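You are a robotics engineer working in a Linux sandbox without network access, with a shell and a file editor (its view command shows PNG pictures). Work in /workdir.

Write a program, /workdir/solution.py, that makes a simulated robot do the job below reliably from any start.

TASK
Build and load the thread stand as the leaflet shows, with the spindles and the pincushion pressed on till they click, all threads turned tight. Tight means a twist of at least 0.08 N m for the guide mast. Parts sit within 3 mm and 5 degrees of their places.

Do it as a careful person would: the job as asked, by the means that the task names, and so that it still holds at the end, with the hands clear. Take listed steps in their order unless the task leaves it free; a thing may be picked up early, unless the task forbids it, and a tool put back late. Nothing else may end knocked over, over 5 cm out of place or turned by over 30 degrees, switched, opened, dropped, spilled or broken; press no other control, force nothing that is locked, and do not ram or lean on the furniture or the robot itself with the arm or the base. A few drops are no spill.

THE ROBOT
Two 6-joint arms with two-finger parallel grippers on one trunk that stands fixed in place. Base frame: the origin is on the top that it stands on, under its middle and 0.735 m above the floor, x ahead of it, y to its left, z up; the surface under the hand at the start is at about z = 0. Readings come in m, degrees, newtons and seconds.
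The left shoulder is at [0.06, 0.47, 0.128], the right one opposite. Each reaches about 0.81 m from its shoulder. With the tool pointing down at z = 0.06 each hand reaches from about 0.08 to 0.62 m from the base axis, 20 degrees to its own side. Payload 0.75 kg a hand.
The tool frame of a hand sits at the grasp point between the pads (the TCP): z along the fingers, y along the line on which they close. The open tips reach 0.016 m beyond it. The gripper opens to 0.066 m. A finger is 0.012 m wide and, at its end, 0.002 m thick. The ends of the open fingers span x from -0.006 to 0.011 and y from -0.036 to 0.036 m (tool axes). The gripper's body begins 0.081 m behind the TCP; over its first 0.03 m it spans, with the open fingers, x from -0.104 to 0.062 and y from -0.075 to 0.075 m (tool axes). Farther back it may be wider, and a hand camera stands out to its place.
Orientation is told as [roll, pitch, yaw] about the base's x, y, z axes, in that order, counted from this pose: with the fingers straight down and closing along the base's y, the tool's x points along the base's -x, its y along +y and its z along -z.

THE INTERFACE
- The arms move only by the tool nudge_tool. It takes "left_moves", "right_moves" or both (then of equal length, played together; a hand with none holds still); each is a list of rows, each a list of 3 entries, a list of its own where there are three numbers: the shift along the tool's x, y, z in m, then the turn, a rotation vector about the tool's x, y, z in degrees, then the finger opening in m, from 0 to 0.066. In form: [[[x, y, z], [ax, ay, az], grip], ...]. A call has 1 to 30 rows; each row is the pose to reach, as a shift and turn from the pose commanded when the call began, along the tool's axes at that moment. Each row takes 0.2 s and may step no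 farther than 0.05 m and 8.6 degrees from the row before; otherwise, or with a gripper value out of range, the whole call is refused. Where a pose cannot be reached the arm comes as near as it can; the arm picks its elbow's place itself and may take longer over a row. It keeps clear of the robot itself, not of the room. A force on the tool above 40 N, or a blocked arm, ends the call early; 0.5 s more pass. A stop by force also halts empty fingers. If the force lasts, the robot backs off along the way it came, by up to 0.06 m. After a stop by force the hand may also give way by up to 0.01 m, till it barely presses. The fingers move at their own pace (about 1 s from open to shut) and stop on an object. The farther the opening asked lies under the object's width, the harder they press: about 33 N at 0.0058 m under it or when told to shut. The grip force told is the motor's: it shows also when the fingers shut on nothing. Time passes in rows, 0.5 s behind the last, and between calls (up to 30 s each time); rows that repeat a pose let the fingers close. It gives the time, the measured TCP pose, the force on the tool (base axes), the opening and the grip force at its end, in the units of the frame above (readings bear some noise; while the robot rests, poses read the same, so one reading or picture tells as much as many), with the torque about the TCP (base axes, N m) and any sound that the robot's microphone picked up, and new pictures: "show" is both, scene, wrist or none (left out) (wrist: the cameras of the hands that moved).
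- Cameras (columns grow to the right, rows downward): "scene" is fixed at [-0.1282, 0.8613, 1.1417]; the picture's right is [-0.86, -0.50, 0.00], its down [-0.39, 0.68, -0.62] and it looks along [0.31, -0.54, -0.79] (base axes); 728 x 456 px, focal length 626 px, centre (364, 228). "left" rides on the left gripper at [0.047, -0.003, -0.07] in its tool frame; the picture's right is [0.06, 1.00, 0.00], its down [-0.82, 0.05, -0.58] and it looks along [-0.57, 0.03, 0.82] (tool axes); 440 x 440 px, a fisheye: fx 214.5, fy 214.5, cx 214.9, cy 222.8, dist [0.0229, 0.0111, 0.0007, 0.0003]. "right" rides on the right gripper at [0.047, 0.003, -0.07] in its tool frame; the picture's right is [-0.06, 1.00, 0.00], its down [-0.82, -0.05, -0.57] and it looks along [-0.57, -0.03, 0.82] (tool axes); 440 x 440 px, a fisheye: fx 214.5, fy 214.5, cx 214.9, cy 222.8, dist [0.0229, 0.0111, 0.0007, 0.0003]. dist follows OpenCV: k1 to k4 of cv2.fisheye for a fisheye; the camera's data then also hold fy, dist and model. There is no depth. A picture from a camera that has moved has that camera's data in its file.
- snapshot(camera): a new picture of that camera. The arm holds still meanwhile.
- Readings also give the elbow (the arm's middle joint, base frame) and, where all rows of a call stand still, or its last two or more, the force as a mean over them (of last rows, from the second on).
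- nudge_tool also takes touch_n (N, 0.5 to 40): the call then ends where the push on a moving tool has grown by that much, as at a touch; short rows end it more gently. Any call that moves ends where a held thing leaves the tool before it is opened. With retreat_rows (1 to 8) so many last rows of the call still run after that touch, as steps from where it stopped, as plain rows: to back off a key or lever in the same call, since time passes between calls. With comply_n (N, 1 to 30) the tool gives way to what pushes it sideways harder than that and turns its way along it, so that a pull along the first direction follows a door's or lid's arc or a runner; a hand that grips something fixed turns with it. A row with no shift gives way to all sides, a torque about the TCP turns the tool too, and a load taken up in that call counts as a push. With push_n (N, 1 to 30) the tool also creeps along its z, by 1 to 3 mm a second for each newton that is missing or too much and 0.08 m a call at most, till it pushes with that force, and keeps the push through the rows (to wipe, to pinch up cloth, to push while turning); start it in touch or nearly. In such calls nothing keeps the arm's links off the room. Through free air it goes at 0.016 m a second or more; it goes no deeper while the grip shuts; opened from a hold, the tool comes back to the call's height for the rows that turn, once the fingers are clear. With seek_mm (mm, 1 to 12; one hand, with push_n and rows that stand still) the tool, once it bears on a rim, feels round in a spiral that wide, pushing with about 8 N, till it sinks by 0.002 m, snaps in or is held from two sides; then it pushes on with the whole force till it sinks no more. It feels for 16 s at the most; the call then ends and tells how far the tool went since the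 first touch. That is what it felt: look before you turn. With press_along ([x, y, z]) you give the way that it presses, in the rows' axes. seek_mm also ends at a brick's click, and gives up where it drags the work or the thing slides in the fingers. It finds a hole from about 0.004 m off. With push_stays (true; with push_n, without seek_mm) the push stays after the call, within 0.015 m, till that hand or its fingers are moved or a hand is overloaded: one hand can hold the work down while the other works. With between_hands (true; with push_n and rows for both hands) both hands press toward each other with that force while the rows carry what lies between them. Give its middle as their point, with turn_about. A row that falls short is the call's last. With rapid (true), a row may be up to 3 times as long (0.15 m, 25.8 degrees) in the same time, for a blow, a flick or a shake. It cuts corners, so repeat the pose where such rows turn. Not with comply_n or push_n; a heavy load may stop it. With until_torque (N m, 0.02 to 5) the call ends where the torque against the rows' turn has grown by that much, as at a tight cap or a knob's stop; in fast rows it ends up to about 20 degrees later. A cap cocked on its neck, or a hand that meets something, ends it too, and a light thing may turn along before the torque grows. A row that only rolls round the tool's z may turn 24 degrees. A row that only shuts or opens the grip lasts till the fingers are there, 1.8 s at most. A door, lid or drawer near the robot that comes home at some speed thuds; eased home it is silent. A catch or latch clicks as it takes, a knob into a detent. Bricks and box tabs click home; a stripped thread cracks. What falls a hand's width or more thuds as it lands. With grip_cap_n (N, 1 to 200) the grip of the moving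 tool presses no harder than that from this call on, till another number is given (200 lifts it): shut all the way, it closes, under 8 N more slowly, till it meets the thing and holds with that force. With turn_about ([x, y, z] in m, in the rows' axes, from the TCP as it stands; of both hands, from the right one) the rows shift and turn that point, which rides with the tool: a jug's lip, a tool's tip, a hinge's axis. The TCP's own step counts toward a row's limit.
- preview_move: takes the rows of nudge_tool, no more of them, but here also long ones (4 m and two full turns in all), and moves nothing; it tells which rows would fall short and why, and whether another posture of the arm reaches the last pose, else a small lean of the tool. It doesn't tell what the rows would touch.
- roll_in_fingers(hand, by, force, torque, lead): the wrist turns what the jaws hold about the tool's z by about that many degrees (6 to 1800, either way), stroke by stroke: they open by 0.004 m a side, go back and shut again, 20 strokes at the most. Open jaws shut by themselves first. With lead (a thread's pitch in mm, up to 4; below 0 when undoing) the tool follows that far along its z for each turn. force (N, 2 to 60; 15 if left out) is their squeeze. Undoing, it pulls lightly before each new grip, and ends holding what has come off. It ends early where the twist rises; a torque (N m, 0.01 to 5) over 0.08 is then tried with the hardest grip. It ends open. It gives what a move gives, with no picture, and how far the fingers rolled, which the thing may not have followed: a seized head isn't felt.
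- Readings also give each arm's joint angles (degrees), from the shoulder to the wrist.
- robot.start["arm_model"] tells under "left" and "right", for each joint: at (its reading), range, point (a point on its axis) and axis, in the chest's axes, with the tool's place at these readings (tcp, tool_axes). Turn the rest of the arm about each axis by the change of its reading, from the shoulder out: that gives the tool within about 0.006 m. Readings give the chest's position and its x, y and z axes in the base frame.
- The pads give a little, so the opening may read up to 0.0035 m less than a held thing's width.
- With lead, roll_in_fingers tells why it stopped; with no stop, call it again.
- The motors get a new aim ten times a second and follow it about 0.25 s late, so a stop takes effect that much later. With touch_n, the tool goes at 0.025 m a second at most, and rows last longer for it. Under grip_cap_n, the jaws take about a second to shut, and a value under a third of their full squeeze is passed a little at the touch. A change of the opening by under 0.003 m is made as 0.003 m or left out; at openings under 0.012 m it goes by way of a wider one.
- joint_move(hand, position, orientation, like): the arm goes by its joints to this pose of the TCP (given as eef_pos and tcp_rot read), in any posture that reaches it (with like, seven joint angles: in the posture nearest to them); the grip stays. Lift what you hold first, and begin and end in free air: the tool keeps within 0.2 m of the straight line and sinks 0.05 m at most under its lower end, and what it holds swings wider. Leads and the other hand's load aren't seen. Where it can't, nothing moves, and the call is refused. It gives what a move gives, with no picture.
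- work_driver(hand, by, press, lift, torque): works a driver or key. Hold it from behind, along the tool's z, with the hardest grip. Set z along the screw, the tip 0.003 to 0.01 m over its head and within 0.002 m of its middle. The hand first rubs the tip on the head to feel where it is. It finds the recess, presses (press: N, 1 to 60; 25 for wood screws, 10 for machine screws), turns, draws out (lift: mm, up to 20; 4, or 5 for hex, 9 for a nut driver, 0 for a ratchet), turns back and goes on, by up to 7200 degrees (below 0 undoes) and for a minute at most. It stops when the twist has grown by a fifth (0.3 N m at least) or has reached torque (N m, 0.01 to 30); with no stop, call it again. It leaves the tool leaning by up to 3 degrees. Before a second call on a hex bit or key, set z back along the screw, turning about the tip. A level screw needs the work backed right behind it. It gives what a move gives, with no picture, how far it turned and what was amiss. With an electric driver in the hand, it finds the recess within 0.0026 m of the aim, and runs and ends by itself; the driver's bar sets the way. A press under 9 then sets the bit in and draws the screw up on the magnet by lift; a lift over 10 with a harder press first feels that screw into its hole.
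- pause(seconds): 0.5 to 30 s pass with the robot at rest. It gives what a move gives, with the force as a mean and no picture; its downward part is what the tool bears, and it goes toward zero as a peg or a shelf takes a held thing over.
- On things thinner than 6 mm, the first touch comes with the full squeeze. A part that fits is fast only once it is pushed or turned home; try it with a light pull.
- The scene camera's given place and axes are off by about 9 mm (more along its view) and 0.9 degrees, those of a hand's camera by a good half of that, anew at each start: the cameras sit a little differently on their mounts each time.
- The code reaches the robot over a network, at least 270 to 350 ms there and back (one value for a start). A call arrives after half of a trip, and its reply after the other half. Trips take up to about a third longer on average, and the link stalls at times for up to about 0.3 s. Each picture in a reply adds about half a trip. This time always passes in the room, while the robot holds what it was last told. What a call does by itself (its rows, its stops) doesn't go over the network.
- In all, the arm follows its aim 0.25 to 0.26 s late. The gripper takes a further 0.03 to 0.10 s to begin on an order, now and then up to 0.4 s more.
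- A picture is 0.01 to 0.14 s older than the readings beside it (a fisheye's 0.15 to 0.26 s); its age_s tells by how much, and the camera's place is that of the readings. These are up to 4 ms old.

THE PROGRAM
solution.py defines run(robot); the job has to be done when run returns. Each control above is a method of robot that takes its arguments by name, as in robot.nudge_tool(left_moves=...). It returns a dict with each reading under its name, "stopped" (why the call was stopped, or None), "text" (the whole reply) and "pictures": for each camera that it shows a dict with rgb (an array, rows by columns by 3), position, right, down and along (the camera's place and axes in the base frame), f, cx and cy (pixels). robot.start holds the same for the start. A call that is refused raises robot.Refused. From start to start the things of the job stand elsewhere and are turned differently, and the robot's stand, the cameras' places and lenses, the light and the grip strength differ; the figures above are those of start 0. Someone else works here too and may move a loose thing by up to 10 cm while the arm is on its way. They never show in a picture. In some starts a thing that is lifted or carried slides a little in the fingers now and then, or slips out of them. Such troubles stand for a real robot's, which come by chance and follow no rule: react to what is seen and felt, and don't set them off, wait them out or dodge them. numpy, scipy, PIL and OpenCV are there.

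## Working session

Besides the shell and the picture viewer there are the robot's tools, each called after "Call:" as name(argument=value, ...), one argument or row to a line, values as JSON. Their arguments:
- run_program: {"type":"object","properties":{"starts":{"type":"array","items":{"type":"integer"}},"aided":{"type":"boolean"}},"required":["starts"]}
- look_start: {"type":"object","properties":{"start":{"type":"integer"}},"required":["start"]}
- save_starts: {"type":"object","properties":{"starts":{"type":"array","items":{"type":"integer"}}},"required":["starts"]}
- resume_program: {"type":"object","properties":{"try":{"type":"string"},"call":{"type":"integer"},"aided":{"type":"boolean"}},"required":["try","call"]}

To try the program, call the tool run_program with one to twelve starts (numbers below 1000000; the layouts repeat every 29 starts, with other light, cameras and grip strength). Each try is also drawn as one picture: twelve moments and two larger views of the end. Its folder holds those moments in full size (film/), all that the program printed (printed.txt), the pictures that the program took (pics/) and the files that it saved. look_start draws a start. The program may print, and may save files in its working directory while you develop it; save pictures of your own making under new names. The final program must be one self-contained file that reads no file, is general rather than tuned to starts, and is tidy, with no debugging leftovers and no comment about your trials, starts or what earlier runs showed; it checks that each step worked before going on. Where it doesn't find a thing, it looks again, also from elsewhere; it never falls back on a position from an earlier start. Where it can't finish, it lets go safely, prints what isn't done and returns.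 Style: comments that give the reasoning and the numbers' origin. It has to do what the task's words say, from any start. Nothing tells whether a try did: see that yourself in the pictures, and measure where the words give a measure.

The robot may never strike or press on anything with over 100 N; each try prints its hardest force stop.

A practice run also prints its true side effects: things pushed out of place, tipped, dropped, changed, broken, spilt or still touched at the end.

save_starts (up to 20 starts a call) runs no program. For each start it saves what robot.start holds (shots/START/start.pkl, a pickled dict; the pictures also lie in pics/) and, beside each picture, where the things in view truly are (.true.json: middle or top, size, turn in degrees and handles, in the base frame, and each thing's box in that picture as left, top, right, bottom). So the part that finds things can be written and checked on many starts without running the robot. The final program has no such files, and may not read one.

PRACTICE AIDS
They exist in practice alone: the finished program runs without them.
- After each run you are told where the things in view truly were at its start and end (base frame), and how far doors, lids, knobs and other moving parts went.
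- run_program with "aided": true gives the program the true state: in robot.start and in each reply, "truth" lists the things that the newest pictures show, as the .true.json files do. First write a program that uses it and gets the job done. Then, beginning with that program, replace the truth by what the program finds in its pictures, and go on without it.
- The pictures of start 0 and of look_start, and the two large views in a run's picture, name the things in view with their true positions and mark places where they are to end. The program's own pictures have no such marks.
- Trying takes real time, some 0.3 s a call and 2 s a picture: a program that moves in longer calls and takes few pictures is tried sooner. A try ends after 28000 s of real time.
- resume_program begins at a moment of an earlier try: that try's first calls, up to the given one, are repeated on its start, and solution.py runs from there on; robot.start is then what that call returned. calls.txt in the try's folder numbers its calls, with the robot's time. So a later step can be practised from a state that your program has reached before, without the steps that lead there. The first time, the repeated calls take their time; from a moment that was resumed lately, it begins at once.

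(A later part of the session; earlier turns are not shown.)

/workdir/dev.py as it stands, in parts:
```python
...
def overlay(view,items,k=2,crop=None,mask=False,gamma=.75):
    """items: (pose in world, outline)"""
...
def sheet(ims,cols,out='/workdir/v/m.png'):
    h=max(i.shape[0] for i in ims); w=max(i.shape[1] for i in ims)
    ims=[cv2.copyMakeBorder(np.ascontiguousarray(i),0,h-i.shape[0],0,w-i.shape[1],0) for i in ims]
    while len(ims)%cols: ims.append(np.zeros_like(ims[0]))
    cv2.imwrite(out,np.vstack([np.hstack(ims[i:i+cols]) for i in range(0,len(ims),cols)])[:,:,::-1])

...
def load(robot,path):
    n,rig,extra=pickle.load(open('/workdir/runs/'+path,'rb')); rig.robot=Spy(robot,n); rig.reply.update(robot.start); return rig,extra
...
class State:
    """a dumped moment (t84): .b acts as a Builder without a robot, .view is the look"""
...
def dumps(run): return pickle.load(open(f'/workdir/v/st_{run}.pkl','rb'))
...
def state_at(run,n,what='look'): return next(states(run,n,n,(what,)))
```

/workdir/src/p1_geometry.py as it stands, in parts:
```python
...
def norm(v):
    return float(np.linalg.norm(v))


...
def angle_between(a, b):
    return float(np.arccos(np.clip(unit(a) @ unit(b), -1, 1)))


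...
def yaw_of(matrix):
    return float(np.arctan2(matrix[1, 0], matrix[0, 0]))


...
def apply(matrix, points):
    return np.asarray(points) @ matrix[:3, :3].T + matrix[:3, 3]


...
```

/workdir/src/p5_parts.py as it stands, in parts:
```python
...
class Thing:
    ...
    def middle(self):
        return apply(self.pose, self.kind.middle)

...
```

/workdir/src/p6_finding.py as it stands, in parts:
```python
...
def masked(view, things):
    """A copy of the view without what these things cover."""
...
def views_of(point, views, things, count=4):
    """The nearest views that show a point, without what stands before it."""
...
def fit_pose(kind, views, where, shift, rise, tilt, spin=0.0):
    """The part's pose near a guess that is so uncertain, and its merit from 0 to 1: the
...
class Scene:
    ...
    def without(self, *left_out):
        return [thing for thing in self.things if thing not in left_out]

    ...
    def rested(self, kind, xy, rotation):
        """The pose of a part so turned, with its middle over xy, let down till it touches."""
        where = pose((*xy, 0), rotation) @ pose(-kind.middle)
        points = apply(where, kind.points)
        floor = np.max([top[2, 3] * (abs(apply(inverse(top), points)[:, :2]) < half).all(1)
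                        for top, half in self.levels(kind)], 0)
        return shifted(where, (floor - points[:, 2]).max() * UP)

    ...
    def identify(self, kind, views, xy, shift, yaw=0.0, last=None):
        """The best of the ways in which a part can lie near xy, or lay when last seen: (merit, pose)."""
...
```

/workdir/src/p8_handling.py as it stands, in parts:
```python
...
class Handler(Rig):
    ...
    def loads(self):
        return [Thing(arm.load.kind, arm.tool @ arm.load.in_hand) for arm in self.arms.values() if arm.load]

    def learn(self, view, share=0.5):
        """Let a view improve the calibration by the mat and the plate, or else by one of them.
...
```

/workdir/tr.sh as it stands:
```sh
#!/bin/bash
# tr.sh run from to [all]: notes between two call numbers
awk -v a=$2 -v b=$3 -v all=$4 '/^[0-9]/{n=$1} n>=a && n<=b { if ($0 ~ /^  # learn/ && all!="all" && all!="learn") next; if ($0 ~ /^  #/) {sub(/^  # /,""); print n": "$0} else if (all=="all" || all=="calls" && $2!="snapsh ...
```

```bash
cd /workdir && W=170 ./tr.sh 031_start11 155 176 all | grep -v "learn\|creep" | head -50; W=170 ./tr.sh 031_start16 200 210 all | grep -v "creep" | head -30; ls runs/031_start11 | head -60 | tr '\n' ' '
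```

```text
155 {'left: 1} t288.9 [471.7 433.5 112.2] [-3.2, -1.9, -8.4] F[6.2, -0.5, 1.2] T[-0.02, 0.19, 0.01] w27.3 f0 
156 {'left: 1} t289.9 [471.4 433.3 111.4] [-3.2, -1.9, -8.4] F[4.4, -0.4, 1.4] T[-0.05, 0.22, 0.03] w27.3 f0 
157 {'left: 1} t291.0 [471.3 433.3 111.3] [-3.2, -1.9, -8.4] F[4.8, -0.9, 1.7] T[0.0, 0.18, 0.0] w27.3 f0 
158 {'left: 1} t292.0 [472.6 433.5 109.6] [-3.2, -2.4, -8.3] F[6.1, 0.5, 1.6] T[0.09, 0.2, -0.05] w27.3 f0 
158: pick mast left [-0.81 -0.17 -0.5 ] lean 0
159 {'left: 1} t293.5 [472.5 433.5 109.2] [-3.2, -2.5, -8.3] F[3.0, 0.0, -0.2] T[-0.03, 0.01, 0.03] w12.6 f33 
160 {'left: 9} t296.1 [470.9 432.9 160.2] [-3.5, -2.1, -9.0] F[0.9, -0.1, -5.4] T[0.05, -0.22, 0.01] w12.6 f32 
161 {'left: 8} t298.8 [477. 539.1 202.2] [-2.8, -3.2, -9.3] F[-8.3, -1.9, -4.2] T[0.1, -0.2, 0.04] w12.6 f33 
162 snapshot {'camera': 'left'} 
162: in hand mast [-3.1 -0. 1.5 -0.3 -29.4 0.1] 0.24 0.36
163 {'left: 3} t301.9 [440.2 536.6 203.9] [-2.8, -3.1, -9.5] F[8.4, 1.7, 2.1] T[-0.12, 0.18, 0.04] w12.6 f33 
164 snapshot {'camera': 'left'} 
164: in hand mast [-3.5 -0. 1.9 -0.3 -29.9 0.1] 0.18 0.50
165 {'left: 16} t307.5 [321.1 294.3 162.3] [-4.8, 27.4, -41.0] F[1.0, -0.9, 2.8] T[0.18, 0.16, -0.02] w12.6 f33 
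166 snapshot {'camera': 'left'} 
167 {'left: 7} t310.4 [320.5 296.1 140.2] [-4.6, 27.5, -40.5] F[0.6, -1.2, 4.0] T[0.01, 0.22, 0.01] w12.6 f33 
168 snapshot {'camera': 'left'} 
168: in hand mast [0. -0. -0.1 0. 0.2 -0. ] 0.41 0.41
169 {'left: 17} t316.4 [343.5 531.3 194.7] [-2.4, 25.8, -39.9] F[0.2, -0.3, 4.0] T[-0.13, 0.21, 0.05] w12.6 f33 
170 snapshot {'camera': 'left'} 
170: in hand mast [-3.3 -0.1 -2. 0.2 -0. 0. ] 0.30 0.34
171 {'left: 3} t319.5 [303. 529.9 196.4] [-2.4, 25.7, -40.3] F[6.8, 0.2, 2.3] T[-0.01, 0.21, 0.06] w12.6 f33 
172 snapshot {'camera': 'left'} 
172: in hand mast [-0.1 -0.1 -0. 0. -0.1 -0. ] 0.33 0.33
173 {'left: 4} t322.8 [383.9 531.7 189.9] [-2.9, 26.5, -40.3] F[-8.9, -0.6, -2.7] T[-0.06, -0.21, -0.03] w12.6 f33 
174 snapshot {'camera': 'left'} 
174: in hand mast [-0.2 -0.1 0.3 0.1 -0.1 0. ] 0.30 0.30
174: TROUBLE the mast can't be made out in the left hand
174: checkpoint trouble0_174 174
175 {'right: 1} t325.6 [341.5 -365.3 263.7] [-0.5, -1.3, -4.5] F[2.5, 0.6, 1.2] T[0.02, 0.14, 0.03] w37.6 f0 
176 {'left: 2} t327.0 [384.6 531.9 194.5] [-2.9, 26.5, -40.4] F[-6.8, 0.3, -3.3] T[-0.11, -0.21, -0.05] w12.6 f33 
200 {'left: 1} t394.5 [420.1 137.8 108.6] [0.9, 2.6, 8.2] F[-4.6, 3.6, -1.5] T[-0.13, -0.08, 0.01] w21.5 f0 
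201 {'left: 11} t397.6 [419.2 137.9 177.4] [0.8, 2.7, 7.5] F[-5.7, 4.1, -4.9] T[-0.18, -0.12, 0.01] w21.5 f0 
202 snapshot {'camera': 'left'} 
202: learn ['mat', 'plate'] [10. 97.] [10 113] 1.0
202: checkpoint step1_202 202
202: fetch pincushion right 1.2/0.2
203 {'left: 14} t403.1 [336.2 363.4 263.4] [-1.7, 0.6, 5.4] F[4.5, -2.2, 3.9] T[0.08, 0.13, 0.01] w21.5 f0 
204 {'right: 19} t408.0 [146.8 -68. 91.1] [6.1, 34.0, -5.0] F[0.6, -0.1, 3.9] T[-0.2, 0.07, 0.15] w47.8 f0 
205 snapshot {'camera': 'right'} 
205: learn ['mat', 'plate'] [8. 2.] [9 5] 0.5
205: learn ['plate'] [2.] [5] 0.4
205: learn ['mat'] [8.] [9] 0.3
205: sight pincushion [-6.97 -1.44 -5.72] tilt 172 merit 0.48
206 {'right: 1} t410.0 [145.7 -70.6 93.8] [6.8, 33.5, -5.1] F[3.4, 8.3, -1.0] T[-0.12, 0.14, 0.09] w47.8 f0 
206: TROUBLE the pincushion lies otherwise than it seemed
206: checkpoint trouble2_206 206
207 {'left: 1} t411.3 [335.5 363.1 263.5] [-1.9, 0.7, 5.2] F[3.1, -1.1, 1.6] T[0.04, -0.04, 0.04] w36.5 f0 
208 {'right: 1} t412.6 [145.6 -71. 93.7] [6.9, 33.4, -5.1] F[2.7, 5.1, -1.0] T[0.0, 0.08, -0.03] w62.9 f0 
208: fetch pincushion None inf/0.2
208: TROUBLE no hand can move the pincushion
208: checkpoint trouble2_208 208
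209 {'left: 1} t415.8 [335.4 363.5 263.5] [-1.9, 0.7, 5.2] F[5.4, -2.0, 3.2] T[0.04, 0.25, -0.04] w51.5 f0 
210 {'right: 1} t417.5 [145.7 -71.1 94.3] [6.9, 33.4, -5.1] F[2.3, 5.3, -2.0] T[0.0, 0.06, 0.02] w65.9 f0 
210: fetch pincushion None inf/0.5
210: TROUBLE no hand can move the pincushion
210: checkpoint trouble2_210 210
calls.txt cp_found_41.pkl cp_trouble0_174.pkl cp_trouble0_181.pkl cp_trouble0_188.pkl cp_trouble0_195.pkl cp_trouble0_202.pkl cp_trouble0_209.pkl cp_trouble0_216.pkl cp_trouble0_223.pkl cp_trouble0_230.pkl cp_trouble0_45.pkl film film.png log.pkl ov_0043_guide_bar.jpg ov_0045_guide_bar.jpg ov_0053_cone_holder.jpg ov_0055_cone_holder.jpg ov_0066_cone_holder.jpg ov_0068_cone_holder.jpg ov_0070_cone_holder.jpg ov_0081_cone_holder.jpg ov_0151_rack.jpg ov_0153_rack.jpg ov_0162_mast.jpg ov_0164_mast.jpg ov_0170_mast.jpg ov_0172_mast.jpg ov_0174_mast.jpg ov_0177_mast.jpg ov_0179_mast.jpg ov_0181_mast.jpg ov_0184_mast.jpg ov_0186_mast.jpg ov_0188_mast.jpg ov_0191_mast.jpg ov_0193_mast.jpg ov_0195_mast.jpg ov_0198_mast.jpg ov_0200_mast.jpg ov_0202_mast.jpg ov_0205_mast.jpg ov_0207_mast.jpg ov_0209_mast.jpg ov_0212_mast.jpg ov_0214_mast.jpg ov_0216_mast.jpg ov_0219_mast.jpg ov_0221_mast.jpg ov_0223_mast.jpg ov_0226_mast.jpg ov_0228_mast.jpg ov_0230_mast.jpg ov_0234_mast.jpg ov_0236_mast.jpg ov_0255_mast.jpg pics printed.txt solution.py 
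```

```bash
cd /workdir && cat t83.py t75.py; cat src/p4_motion.py
```

```text
"""t83.py cols w run:call ... : crop of overlays round (cx,cy) [ov px]"""
import cv2,sys,glob,numpy as np
c=int(sys.argv[1]); x,y,w,h=map(int,sys.argv[2].split(',')); k=float(sys.argv[3]); ims=[]
for a in sys.argv[4:]:
    run,ns=a.split(':')
    for n in ns.split(','):
        f=glob.glob(f'runs/{run}/ov_{int(n):04d}_*')[0]; im=cv2.resize(cv2.imread(f)[y:y+h,x:x+w],None,fx=k,fy=k,interpolation=cv2.INTER_CUBIC); cv2.putText(im,run.split('start')[1]+':'+n,(5,20),0,.6,(0,255,255),2); ims.append(im)
while len(ims)%c: ims.append(ims[0]*0)
cv2.imwrite('v/m.png',np.vstack([np.hstack(ims[i:i+c]) for i in range(0,len(ims),c)]))
"""raw crops: t75.py scale cols run:call:x,y,w,h ..."""
import cv2,sys,pickle,numpy as np
k=float(sys.argv[1]); c=int(sys.argv[2]); ims=[]; cache={}
def pics(run):
    if run not in cache:
        f=open(f'runs/{run}/log.pkl','rb'); cache[run]={}
        while True:
            try: n,name,kk,r=pickle.load(f)
            except EOFError: break
            if name=='snapshot': cache[run][n]=r['pictures'][kk['camera']]['rgb']
    return cache[run]
for a in sys.argv[3:]:
    run,ns,box=a.split(':'); x,y,w,h=map(int,box.split(','))
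    for n in ns.split(','):
        im=cv2.resize(cv2.imdecode(pics(run)[int(n)],1)[y:y+h,x:x+w,::-1],None,fx=k,fy=k,interpolation=cv2.INTER_CUBIC); im=np.uint8(255*(im/255)**.7); cv2.putText(im,n,(5,20),0,.6,(0,255,255),2); ims.append(im)
while len(ims)%c: ims.append(ims[0]*0)
cv2.imwrite('v/m.png',np.vstack([np.hstack(ims[i:i+c]) for i in range(0,len(ims),c)]))
# ----------------------------------------------------------------------------
# Moving the arms. All poses here are true poses; the calibration turns them
# into joint readings, and a model of the soft servos turns those into commands.
# ----------------------------------------------------------------------------
OPEN = 0.066
PAD = np.array([0.003, 0.0, 0.011])  # where the pads hold: in their middle, 5 mm from their ends
TIPS = np.array([0.003, 0.0, 0.016])
# Friction leaves a soft joint up to PLAY short of its aim in the way that it last moved.
PLAY = DEG * np.array([0.09, 0.68, 0.22, 0.04, 0.06, 0.02])
# The servos' stiffness in N m per radian, from how far the joints give when the tool pushes.
STIFFNESS = np.array([43, 265, 227, 10, 37, 10])
MAX_ROWS = 30
# A row may step 0.05 m and 8.6 degrees; taking up the play needs the rest.
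ROW_SHIFT, ROW_TURN = 0.028, 4.8 * DEG


class Arm:
    def __init__(self, rig, hand):
        self.rig, self.hand = rig, hand
        self.slack = np.zeros(6)  # how much of the play each command has taken up
        self.aim = self.sent = None  # the joints last aimed at, and the pose sent for them
        self.jitter = np.eye(4)  # by how much the latest picture put the tool off the calibration's model
        self.grip = OPEN
        self.load = None

    @property
    def joints(self):
        return joints_for(self.hand, tool_reading(self.rig.reply, self.hand))

    @property
    def tool(self):
        return self.rig.calibration.tool(self.hand, self.joints) @ self.jitter

    def joints_at(self, tool):
        return self.rig.calibration.joints(self.hand, tool @ inverse(self.jitter))

    @property
    def width(self):
        return self.rig.reply[self.hand + "_width"]

    @property
    def force(self):
        return np.array(self.rig.reply[self.hand + "_ft_force"])

    def command(self, joints, slack):
        """The pose to ask for, for the joints to come to rest so. The arm's weight pulls the
        shoulder down by about 2.2 degrees for each m of reach, and the elbow by 0.4."""
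        reach = norm((apply(forward(self.hand, joints), -0.1 * UP) - SHOULDER[self.hand])[:2])
        return forward(self.hand, joints - DEG * np.array([0, 2.2 * reach, 0.4, 0, 0, 0]) + slack)

    def anchor(self):
        """Take it that nothing pushes on the arm: what is left of the last aim is then an
        error of the model, and the next rows make up for it."""
        self.aim = self.joints
        self.sent = self.command(self.aim, self.slack)

    def _row(self, origin):
        self.sent = self.command(self.aim, self.slack)
        twist = to_twist(inverse(origin) @ self.sent)
        return [list(twist[:3]), list(twist[3:] / DEG), self.grip]

    def rows(self, path):
        """A row for each pose, with the friction's play taken up."""
        self.anchor()
        origin, rows = self.sent, []
        for tool in path:
            aim = self.joints_at(tool)
            change, self.aim = wrap(aim - self.aim), aim
            # The play is taken up faster than the joint moves, but not at once.
            self.slack = np.clip(self.slack + 6 * change, -PLAY, PLAY)
            rows.append(self._row(origin))
        return rows

    def bear(self, force, point=PAD):
        """Aim the joints so that a point of the tool pushes straight down with this force. A plain
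        move down would also push it outward, as the soft joints give way unevenly."""
        if self.sent is None:
            self.anchor()
        joints, origin, rows = self.joints, self.sent, []
        heights = [apply(forward(self.hand, joints + 1e-4 * e), point)[2] for e in [*np.eye(6), np.zeros(6)]]
        give = -force * (heights[:6] - heights[6]) / 1e-4 / STIFFNESS
        first, last = np.r_[self.aim, self.slack], np.r_[joints + give, np.clip(give, -PLAY, PLAY)]
        for both in np.linspace(first, last, 3 + int(abs(last - first).max() / DEG))[1:]:
            self.aim, self.slack = both[:6], both[6:]
            rows.append(self._row(origin))
        return self.nudge(rows[:MAX_ROWS])

    def nudge(self, rows, **options):
        reply = self.rig.call("nudge_tool", **{self.hand + "_moves": rows}, **options)
        if reply["stopped"]:
            self.sent = None
        return reply

    def follow(self, path, **options):
        return self.rig.follow({self.hand: path}, **options)

    def line(self, goal, step=0.02, **options):
        """Move straight to a pose, step m a row, and ease in over the last rows."""
        path = between(self.tool, goal, min(step, ROW_SHIFT), ROW_TURN)
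        before = path[-2] if len(path) > 1 else self.tool
        return self.follow(path[:-1] + between(before, goal, step / 2.5, ROW_TURN / 2.5), **options)

    def fine_turns(self, tool, point, shift, spin=0.0):
        """The turns of the last four joints that shift a point of the tool and spin it about the
        vertical. The first two have too much play for fine moves; the price is a slight tilt."""
        joints = self.joints_at(tool)
        here, *near = (forward(self.hand, joints + 1e-4 * e) for e in [np.zeros(6), *np.eye(6)[2:]])
        effects = [np.r_[apply(there, point) - apply(here, point), yaw_of(there @ inverse(here))] for there in near]
        return np.r_[0, 0, 1e-4 * np.linalg.solve(np.transpose(effects), np.r_[shift, spin])]

    def poised(self, tool, point, height):
        """The pose from which creeping down by this height ends in the given one."""
        joints = self.joints_at(tool) + self.fine_turns(tool, point, height * UP)
        return self.rig.calibration.tool(self.hand, joints) @ self.jitter

    def creep(self, point, shift, spin=0.0):
        """A step of a millimetre or so. Any longer move ends about a millimetre off, at random."""
        if self.sent is None:
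            self.anchor()
        turns = self.fine_turns(self.tool, point, shift, spin)
        self.aim, self.slack = self.aim + turns, np.clip(self.slack + 4 * turns, -PLAY, PLAY) * [0, 0, 1, 1, 1, 1]
        return self.nudge([self._row(self.sent)])["stopped"]

    def miss(self, goal, point=(0, 0, 0)):
        """From where a point of the tool is to where it would be at the goal."""
        return apply(goal, point) - apply(self.tool, point)

    def hold_still(self, rows=1, **options):
        return self.nudge([[[0, 0, 0], [0, 0, 0], self.grip]] * rows, **options)

    def roll(self, angle, sink=0.0, step=23 * DEG, **options):
        """Turn the last joint alone, clockwise as the camera looks, and sink along its axis."""
        count = int(np.ceil(abs(angle) / step)) or 1
        self.sent = None
        return self.nudge([[[0, 0, sink * part], [0, 0, angle / DEG * part], self.grip]
                           for part in np.arange(1, count + 1) / count], **options)

    def roll_to(self, end):
        """The roll that brings the last joint to this angle from its middle."""
        return end + SIDE[self.hand] * self.joints[5]

    def set_grip(self, opening, **options):
        self.grip = float(np.clip(opening, 0, OPEN))
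        return self.hold_still(**options)


class Rig:
    """The robot, its calibration and its latest readings."""

    def __init__(self, robot):
        self.robot, self.reply = robot, dict(robot.start)
        self.calibration = Calibration(robot.start)
        self.arms = {hand: Arm(self, hand) for hand in SIDE}
        self.white = {hand: np.ones(3) for hand in SIDE}  # what grey looks like to each camera

    def call(self, name, **arguments):
        try:
            reply = getattr(self.robot, name)(**arguments)
        except self.robot.Refused as refusal:
            raise Trouble(f"the robot refused a move: {refusal}") from refusal
        self.reply.update(reply)
        return reply

    def follow(self, paths, **options):
        """Move one hand or both along poses; gives the reason if the robot stopped on the way."""
        for first in range(0, min(map(len, paths.values())), MAX_ROWS):
            moves = {hand + "_moves": self.arms[hand].rows(path[first:first + MAX_ROWS])
                     for hand, path in paths.items()}
            stopped = self.call("nudge_tool", **moves, **options)["stopped"]
            if stopped:
                for hand in paths:
                    self.arms[hand].sent = None
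                return stopped
        return None

    def look(self, hand):
        picture = self.robot.snapshot(camera=hand)["pictures"][hand]
        view = View(hand, picture, self.arms[hand].width, self.calibration.mount[hand])
        view.white = self.white[hand]
        self.calibration.locate(view)
        return view
```

```bash
cd /workdir && python3 t83.py 4 0,0,880,880 0.5 031_start11:162,164,170,174 031_start16:205 031_start11:45,153 && python3 - <<'E'
import json
for s in (16,):
    for c in ['scene','left','right']:
        for t in json.load(open(f'/workdir/shots/{s}/pics/000_{c}.true.json'))['things']:
            if 'cush' in t['name']: print(c,t)
E
grep -n "found pincushion" runs/031_start16/trace.txt; cat runs/031_start16/printed.txt | tail -5
```

```text
79:  # found pincushion [134.07 -74.79  13.68] tilt 66 merit 0.52
pincushion: no hand can move the pincushion
pincushion: no hand can move the pincushion
pincushion: no hand can move the pincushion
GAVE UP no hand can move the pincushion
calls 227 cpu 39 t 454.6
```

View /workdir/v/m.png

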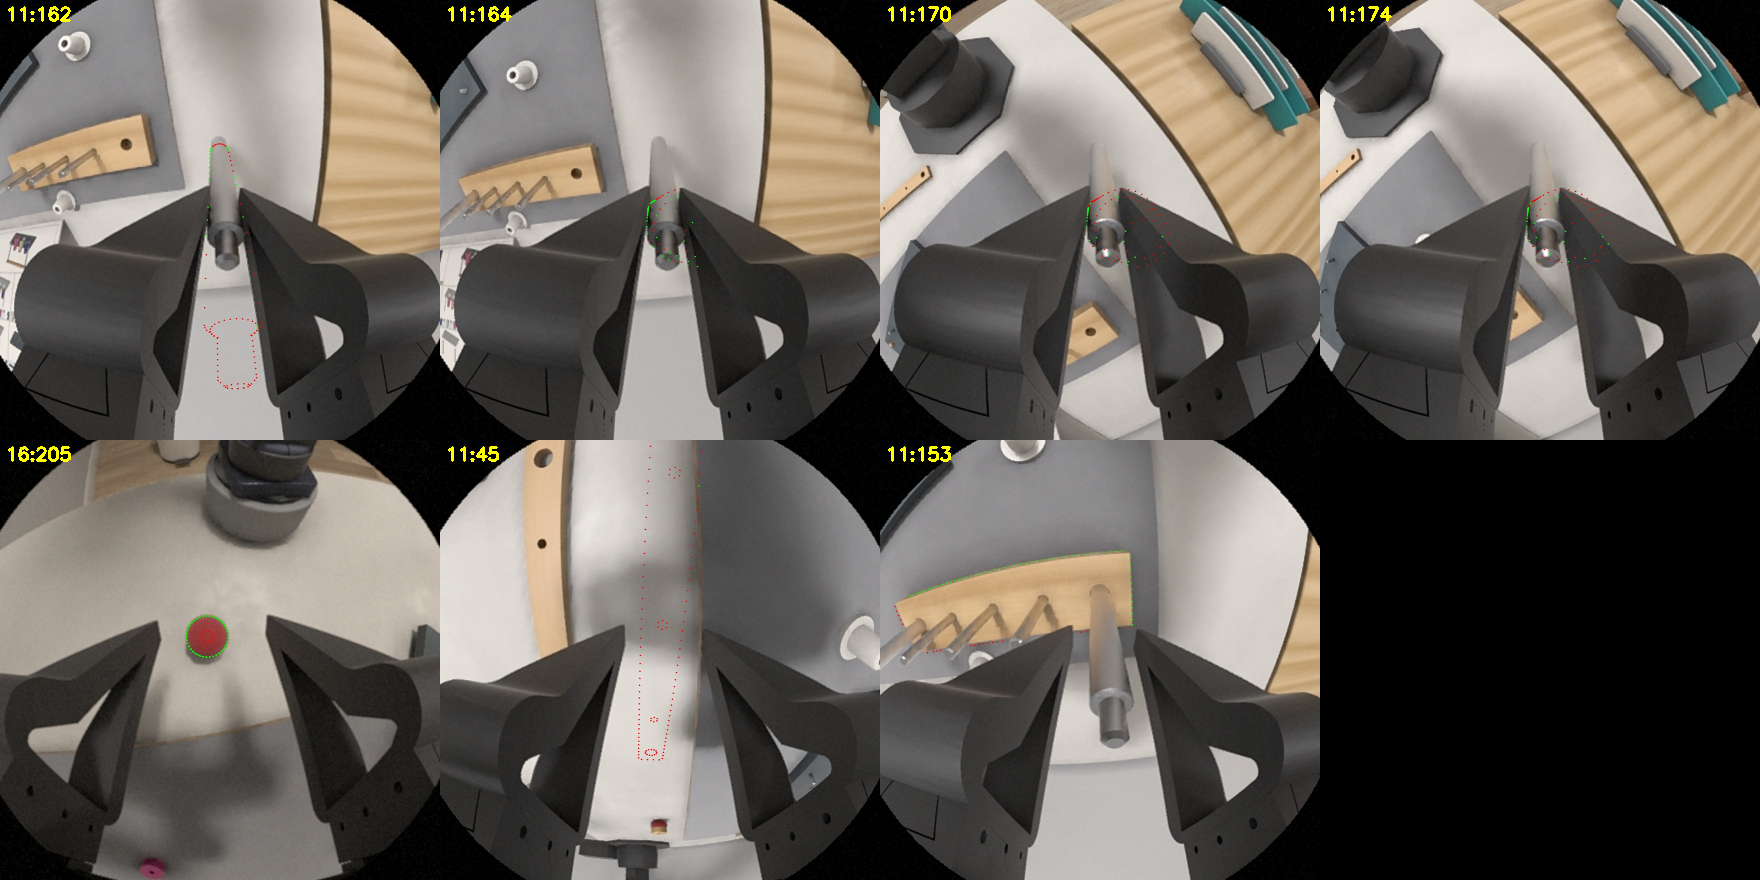

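```bash
cd /workdir && cat > t91.py <<'E'
from dev import *
import dev
s=state_at('031_start16',205); b=s.b; v=s.view; b.learn(v)
th=b.scene.all(CUSHION)[0]; print(th.middle/MM, th.tilt/DEG)
dev.DEBUG=lambda *a: print(*a) if a[0] not in('learn',) else None
views=views_of(th.middle,[v],b.scene.without(th))
m,w=b.scene.identify(CUSHION,views,th.middle[:2],0.004,0,th.pose); print(m,apply(w,CUSHION.middle)/MM)
ims=[]
for sh in (0.004,0.008):
    g=b.scene.rested(CUSHION,apply(w,CUSHION.middle)[:2],np.eye(3)); w2,m=fit_pose(CUSHION,views,g,sh,.001,.5*DEG); print(m,apply(w2,CUSHION.middle)/MM)
    ims.append(overlay(v,[(w2,CUSHION.outline)],k=6,crop=(207,196,40)))
sheet(ims,2)
E
python3 t91.py; grep -n -B12 "found pincushion" runs/031_start16/trace.txt | cut -c1-150 | head -30
```

```text
[134.07 -74.79  13.68] 65.63199520972641
pincushion tilt 64 edges 0.39 colour 0.55
pincushion tilt 0 edges 0.33 colour 0.95
pincushion tilt 91 edges 0.43 colour 0.78
pincushion tilt 94 edges 0.32 colour 0.73
pincushion tilt 86 edges 0.33 colour 0.72
pincushion tilt 86 edges 0.34 colour 0.71
pincushion tilt 83 edges 0.34 colour 0.72
pincushion tilt 80 edges 0.35 colour 0.76
pincushion tilt 80 edges 0.34 colour 0.71
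pincushion tilt 79 edges 0.38 colour 0.76
pincushion tilt 83 edges 0.36 colour 0.72
pincushion tilt 86 edges 0.35 colour 0.72
pincushion tilt 89 edges 0.34 colour 0.72
pincushion tilt 89 edges 0.36 colour 0.78
pincushion tilt 172 edges 0.54 colour 0.57
0.4810826100346655 [126.96 -76.27   7.93]
pincushion tilt 0 edges 0.31 colour 0.94
0.3148148148148148 [127.95 -76.1   12.3 ]
pincushion tilt 0 edges 0.31 colour 0.94
0.3148148148148148 [127.95 -76.09  12.3 ]
67-  # learn ['mat', 'plate'] [ 23. 151.] [ 37 175] 1.2
68-  # learn ['mat', 'plate'] [ 30. 122.] [ 46 138] 1.6
69-  # learn ['mat', 'plate'] [18.  0.] [35  0] 2.7
70-  # learn ['plate'] [0] [0] 0.0
71-  # learn ['mat'] [18.] [35] 2.7
72-  # learn ['mat', 'plate'] [ 46. 128.] [ 80 168] 1.7
73-  # learn ['plate'] [129.] [168] 1.4
74-  # orient 0 6 6
75-  # found rack [470.92 326.4   21.  ] tilt 0 merit 0.85
76-  # found guide bar [239.96 372.29  13.5 ] tilt 0 merit 0.79
77-  # found blue cone [ 548.68 -376.33   44.15] tilt 21 merit 0.59
78-  # found pink cone [ 536.93 -264.86   44.  ] tilt 0 merit 0.86
79:  # found pincushion [134.07 -74.79  13.68] tilt 66 merit 0.52
```

View /workdir/v/m.png

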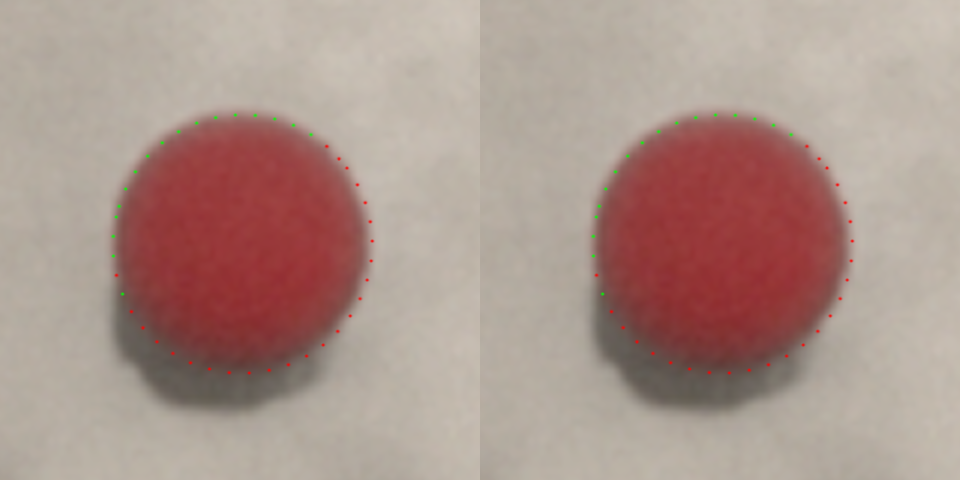

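```bash
cd /workdir && cat t44.py ed.py; grep -n "search=\|search:" src/*.py | head; cat dry.py | head -80; cat dryall.sh
```

```text
from dev import *
import dev
S=pickle.load(open('surv.pkl','rb'))
class N:
    def __init__(s): s.L=[]
    def note(s,*a): s.L.append(a)
for s in (list(S)[::2]):
    b,V=S[s]; b.robot=N(); t0=time.time(); b.take_stock(V); T=truth0(s)
    print(s,'%.0fs'%(time.time()-t0),*['%s:%s%s'%(''.join(w[:2] for w in a[1].split()),a[3][-3:],'' if min(norm(np.array(t['centre'][:2])-a[2][:2]/1e3) for t in T)<.02 or a[1] in('rack','pincushion') else '?') for a in b.robot.L])
def sub(p,a,b,c=None):
    p='/workdir/src/'+[f for f in __import__('os').listdir('/workdir/src') if f.startswith(p+'_')][0]; s=open(p).read()
    if c is None: assert a in s,(p,a); s=s.replace(a,b)
    else: i=s.index(a); j=s.index(b,i) if b else len(s); s=s[:i]+c+s[j:]
    open(p,'w').write(s)
src/p2_edges.py:173:def fit_outlines(pairs, place, size, search=True):
from dev import *
import dev
dev.PLAY=np.zeros(6); dev.STIFFNESS=STIFFNESS*100; Arm.command=lambda s,j,sl:forward(s.hand,j)
F=pickle.load(open('/workdir/found.pkl','rb'))
class Fake:
    Refused=KeyError
    def __init__(s,n):
        s.start=pickle.load(open(f'/workdir/shots/{n}/start.pkl','rb')); s.T={h:posture(h,*REST) for h in SIDE}; s.w={h:.066 for h in SIDE}; s.rows=0; s.calls=0; s.log=[]; s.held={}
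        s.start.update(s.reply())
    def reply(s):
        r={'stopped':None}
        for h,T in s.T.items(): r.update({h+'_eef_pos':T[:3,3],h+'_tcp_rot':Rotation.from_matrix(T[:3,:3]@TOOL_DOWN).as_euler('xyz',True),h+'_width':s.w[h],h+'_ft_force':[0,0,0]})
        return r
    def nudge_tool(s,**k):
        s.calls+=1
        for h in SIDE:
            R=k.get(h+'_moves')
            if R:
                P=[np.eye(4)]+[from_twist(np.r_[r[0],np.array(r[1])*DEG]) for r in R]; s.rows+=len(R)
                for a,b in zip(P,P[1:]):
                    t=to_twist(inverse(a)@b); assert norm(t[:3])<.05 and norm(t[3:])<8.6*DEG,t
                s.T[h]=s.T[h]@P[-1]; s.w[h]=max(R[-1][2],s.held.get(h,.005))
        return dict(s.reply(),heard=None)
    def roll_in_fingers(s,**k): s.w[k['hand']]=.066; return dict(s.reply(),stopped='twist')
    def note(s,*a):
        s.log.append(a)
        if os.environ.get('V') and a[0] in os.environ['V'].split(','): print('   ',*a)
class Dry(Builder):
    def see(s,arm): return None
    def sight(s,arm,t):
        if 90*DEG<t.tilt<120*DEG: t.pose=s.scene.rested(t.kind,t.middle[:2],about_z(np.arctan2(*t.pose[1::-1,2]))@about_y(t.kind.rests[0]))
    def sight_load(s,*a,**k): return True
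    def shifted_in_hand(s,*a): return False
    def press(s,arm,n,*a): s.done.add(n)
    def sight_plate(s,*a): pass
    def confirm(s,*a): pass
    def screw(s,arm,n): s.robot.held.pop(arm.hand,0); arm.set_grip(.022); s.done.add(n); s.lift(arm,.07)
    def pick(s,m): s.robot.held[m.hand]=m.thing.kind.width; return Builder.pick(s,m)
    def let_go(s,arm,*a): s.robot.held.pop(arm.hand,0); return Builder.let_go(s,arm,*a)
    def recover(s,*a): raise RuntimeError('trouble')
def setup(n):
    b=Dry(Fake(n)); T=truth0(n); sc=b.scene; cal=b.calibration; by=lambda k:[t for t in T if t['name']==k]
    m=np.array([t['centre'] for t in by('guide mast')]); my=.05 if m[:,1].max()>.39 else 0 if m[:,1].max()>.34 else -.05
    cal.doubt('mat',.01,.01,(.38,my,-np.pi/2)); p=by('thread stand base')[0]; cal.doubt('plate',.01,.01,(*p['centre'][:2],p['yaw']*DEG))
    sc.things+=[Thing(EASEL,sc.mat@pose((0,MAT_HALF[1]+.029,-MAT_TOP),turn(-30*DEG*EX))@pose((.02,0,0))),sc.plate]; sc.update()
    def add(k,t):
        H=list(sc.lying(k,t['centre'][:2],t.get('yaw',0)*DEG)); sc.things.append(Thing(k,min(H,key=lambda h:abs(angle_between(h[0][:3,2],UP)/DEG-t['tilt']))[0]))
    for t in by('cone holder'): add(HOLDER,t)
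    rng=np.random.default_rng(n)
    for K,name in((CONES,'quilting thread cone'),(BOBBINS,'large metal bobbin')):
        for i,t in zip(rng.permutation(3),by(name)): add(K[i],t)
    add(BAR,by('thread guide bar')[0])
    if n in F: sc.things.append(Thing(CUSHION,dict(F[n])['pincushion']))
    else: add(CUSHION,dict(centre=(.159,.078),tilt=180) if n==18 else dict(centre=(.265,-.2),tilt=0))
    R=Thing(RACK,flat_pose(*m.mean(0)[:2],np.pi/2,MAT_TOP)); sc.things.append(R)
    for k,x in RACK_SLOTS: t=Thing(k,None); t.carrier,t.seat=R,pose((x,0,RACK_FLOOR)); sc.things.append(t)
    sc.update(); return b
if __name__=='__main__':
  for n in map(int,sys.argv[1:]):
    t0=time.time(); b=setup(n)
    try: b.build(); res='ok'
    except RuntimeError: res='FAIL at %d'%len(b.done)
    L=b.robot.log
    print(n,res,'%.0fs'%(time.time()-t0),'calls',b.robot.calls,'rows',b.robot.rows,'|',*[' %s %.0f %s %.1f;'%(a[1].round(),a[2],[x[:4] for x in a[3]],a[4]) for a in L if a[0]=='slide to'],'aside',' '.join(''.join(w[:2] for w in a[1].split())+a[2][0]+a[5] for a in L if a[0]=='aside'),'| cost',' '.join(a[2][0]+a[3] for a in L if a[0]=='fetch' and a[2]),flush=True)
cd /workdir; A=(); B=(); i=0; for n in "$@"; do if ((i++%2)); then A+=($n); else B+=($n); fi; done
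timeout 570 python3 dry.py ${A[@]} > /tmp/d1.txt 2>&1 & timeout 570 python3 dry.py ${B[@]} > /tmp/d2.txt 2>&1; wait
cat /tmp/d1.txt /tmp/d2.txt | sed 's/calls.*rows [0-9]* //; s/[lr][0-2]\.[0-9]\/[0-9.]* \?/./g' | cut -c1-260
```

```bash
cd /workdir && cat t84.py && cat > t92.py <<'E'
"""t92.py RUNS..: redo the sights of loose coloured parts; dump (kind, views, last pose, scene) once for speed"""
from dev import *
import dev
f='v/sights.pkl'
if not os.path.exists(f):
    out=[]
    for run in sorted(x.split('st_')[1][:-4] for x in glob.glob('v/st_031*.pkl')):
        for e in dumps(run):
            if e[0]=='look' and 'sight' in e[3]:
                s=State(run,e); b=s.b; v=s.view; b.learn(v)
                C=[t for t in b.scene.things if t.kind in PARTS and t.carrier is None and t.kind is not RACK]
                if not C: continue
                th=min(C,key=lambda t:norm(t.middle-apply(v.tool,.05*UP)))
                if norm(th.middle-apply(v.tool,.05*UP))>.075: continue
                V=views_of(th.middle,[masked(v,b.loads())],b.scene.without(th))
                for w in V: w.rgb=cv2.imencode('.png',w.rgb)[1]; w.free=cv2.imencode('.png',w.free)[1]
                out.append((run,e[1],th,V,b.scene))
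    pickle.dump(out,open(f,'wb'))
R={}
for run,n,th,V,scene in pickle.load(open(f,'rb')):
    if len(sys.argv)>1 and not any(k in th.kind.name for k in sys.argv[1:]): continue
    for w in V: w.rgb=cv2.imdecode(w.rgb,1); w.free=cv2.imdecode(w.free,0)
    m,w=scene.identify(th.kind,V,th.middle[:2],0.004,yaw_of(th.pose),th.pose)
    R.setdefault(th.kind.name,[]).append('%s:%d=%d%s%s'%(run.split('start')[1],n,m*100,'' if angle_between(w[:3,2],UP)<.02 else '/t%.0f'%(angle_between(w[:3,2],UP)/DEG),'' if norm(apply(w,th.kind.middle)-th.middle)<.004 else '/d%.0f'%(norm(apply(w,th.kind.middle)-th.middle)/MM)))
for k,v in R.items(): print(k,' '.join(v))
E
time python3 t92.py
```

```text
"""SRC=bak/src_runNNN t84.py RUN [stop]: replay; dump the state at every look (before it is learnt from) and at the notes"""
from dev import *
import dev
run=sys.argv[1]; R=Replay(run,stop=int(sys.argv[2]) if len(sys.argv)>2 else 10**9); b=Builder(R); out=[]
def state():
    return pickle.dumps(dict(cal=b.calibration,scene=b.scene,arms={h:(a.load,a.jitter,a.width,a.tool) for h,a in b.arms.items()},white=b.white,done=b.done,mounted=b.mounted))
look=b.look
def look2(hand):
    v=look(hand); out.append(('look',R.n,hand,'<'.join(f.name for f in traceback.extract_stack()[-3:0:-1][:3]),state())); return v
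b.look=look2
def note(*a):
    if a[0] in('pick','peck','down','seated','TROUBLE','put down'): out.append((a[0],R.n,a[1:],None,state()))
b.note=note
try: b.search(b.survey()); b.build()
except (End,Trouble,AssertionError) as e: print(run,'end',R.n,repr(e))
pickle.dump(out,open(f'v/st_{run}.pkl','wb'))
guide bar 11:43=80 11:45=0 13:43=91 13:45=90 13:71=90 13:1246=89 13:1248=90 2:52=90 2:54=90 2:79=90 2:1176=90 2:1178=90 22:57=86 22:59=90 22:86=89 23:43=91 23:45=90 23:73=91 23:2174=91 23:2176=90 5:1269=87/t7 5:1271=88/t6 6:43=90 6:45=90 6:72=90 6:1473=90 6:1475=90
cone holder 11:53=80 11:55=75 11:81=79 13:73=81 13:75=78 13:101=79 13:525=77 13:527=84 13:592=83/t25 13:594=75/t25 13:650=81/t23 13:652=69/t23 2:513=87 2:515=75 2:585=82/t20 2:587=65/t20 2:622=33/t101/d5 2:631=78/t22 2:633=78/t22 22:650=79 22:652=24/t110/d5 22:658=83 22:660=82 22:748=73/t22 22:750=59/t23 22:785=75/d4 22:787=46 23:403=67 23:418=67 23:624=79 23:626=73 23:666=78 23:668=81 23:719=78 23:721=43 26:625=79 26:627=81 26:689=81 26:691=77 26:730=85/t18/d4 26:732=81/t18 5:46=79 5:48=81 5:72=74 5:611=80 5:613=71 5:669=71/t24 5:671=64/t24 5:708=79/t25 5:714=80/t25 5:716=73/t25 6:561=86 6:563=78 6:612=84 6:614=77 6:674=83/t24 6:676=78/t24
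pincushion 13:266=73/t24 13:268=78/t27 16:205=48/t172/d9 2:296=68 2:298=84 2:323=72 2:326=74 2:328=69 22:283=83 22:285=85 23:358=78 23:360=78 26:256=86/t178 26:258=81/t178 26:285=63/t84/d7 26:289=76/t81 26:291=72/t79 26:320=77/t79/d9 26:322=80/t77 26:324=71/t76 26:352=63/t73/d8 26:355=80/t77/d9 26:357=69/t77/d8 5:321=82/t177 5:323=76 5:330=77 5:332=78 6:263=90/t178 6:265=86/t177 6:290=51/t91/d7 6:294=74/t79/d7 6:300=74/t79 6:302=76/t78 6:330=68/t72/d9 6:334=70/t79/d10 6:336=60/t78/d4
blue cone 13:761=91 13:763=1 13:769=87 13:771=89 13:793=72 13:796=87 13:798=84 2:686=76/t19 2:688=76/t19 2:712=77 2:715=75 2:717=74 22:858=84 22:860=85 22:882=75 22:885=80 22:887=66 23:760=75 23:762=88 23:806=89 23:821=92 23:823=79 26:812=73/t17 26:814=56/t16 26:857=81 26:882=92 26:884=74 5:756=82/t14 5:758=80/t14 5:782=82 5:785=88 5:787=87 6:716=89/t19 6:718=90/t19 6:780=91 6:805=92 6:807=91 6:831=75 6:834=82 6:836=74
beige cone 13:840=84 13:842=57 2:758=74 2:760=66 2:783=71 2:786=76 2:788=56 22:958=69 22:960=76 23:890=72 23:892=65 26:963=77 26:965=61 5:833=79 5:835=71 5:857=64 5:860=83 5:862=77 6:894=74 6:896=45 6:921=61 6:926=63 6:928=53
pink cone 13:888=83 13:890=61 13:935=77 13:958=93 13:960=81 2:830=93 2:832=91 2:857=73 2:860=73 2:862=74 22:1010=92 22:1012=91 23:956=93 23:958=86 23:985=75 23:989=78 23:991=66 26:1119=92 26:1121=84 26:1143=75 26:1146=88 26:1148=87 5:941=87 5:943=80 5:966=74 5:969=84 5:971=86 6:980=78/t13/d6 6:985=77/t13 6:987=66/t13 6:1013=72 6:1017=83 6:1019=69
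blue bobbin 13:1007=74 13:1009=80 13:1034=74 13:1037=80 13:1039=80 2:906=80 2:908=79 2:936=77 2:939=69 2:941=69 22:1080=80 22:1082=79 22:1109=80 22:1112=79 22:1114=80 23:1037=80 23:1039=80 26:1193=80 26:1195=80 5:1015=76 5:1017=80 5:1045=79 5:1048=73 5:1050=69 6:1111=80 6:1113=80 6:1137=76 6:1140=76 6:1142=73
beige bobbin 13:1089=79 13:1091=80 13:1117=80 13:1121=79 13:1123=79 2:988=80 2:990=80 2:1014=66 2:1017=80 2:1019=80 22:1164=80 22:1166=80 22:1193=79 22:1196=77 22:1198=79 23:1084=80 23:1086=79 23:1111=80 23:1115=74 23:1117=77 5:1094=80 5:1096=80 5:1125=65 5:1128=80 5:1130=80 6:1232=79 6:1234=79 6:1255=77 6:1258=80 6:1260=77
pink bobbin 13:1171=80 13:1173=80 13:1199=80 13:1202=80 13:1204=80 2:1098=80 2:1100=80 2:1125=80 2:1128=80 2:1130=80 22:1266=80 22:1268=80 22:1294=80 22:1297=80 22:1299=80 22:2321=79 22:2323=79 23:1977=80 23:1979=80 23:2004=80 23:2007=80 23:2009=80 23:2035=80 23:2037=80 23:2039=80 5:1176=80 5:1178=80 5:1203=76 5:1206=80 5:1208=80 6:87=80 6:1356=80 6:1358=80 6:1384=80 6:1388=80 6:1390=80
real	2m14.230s
user	2m12.864s
sys	0m1.004s
```

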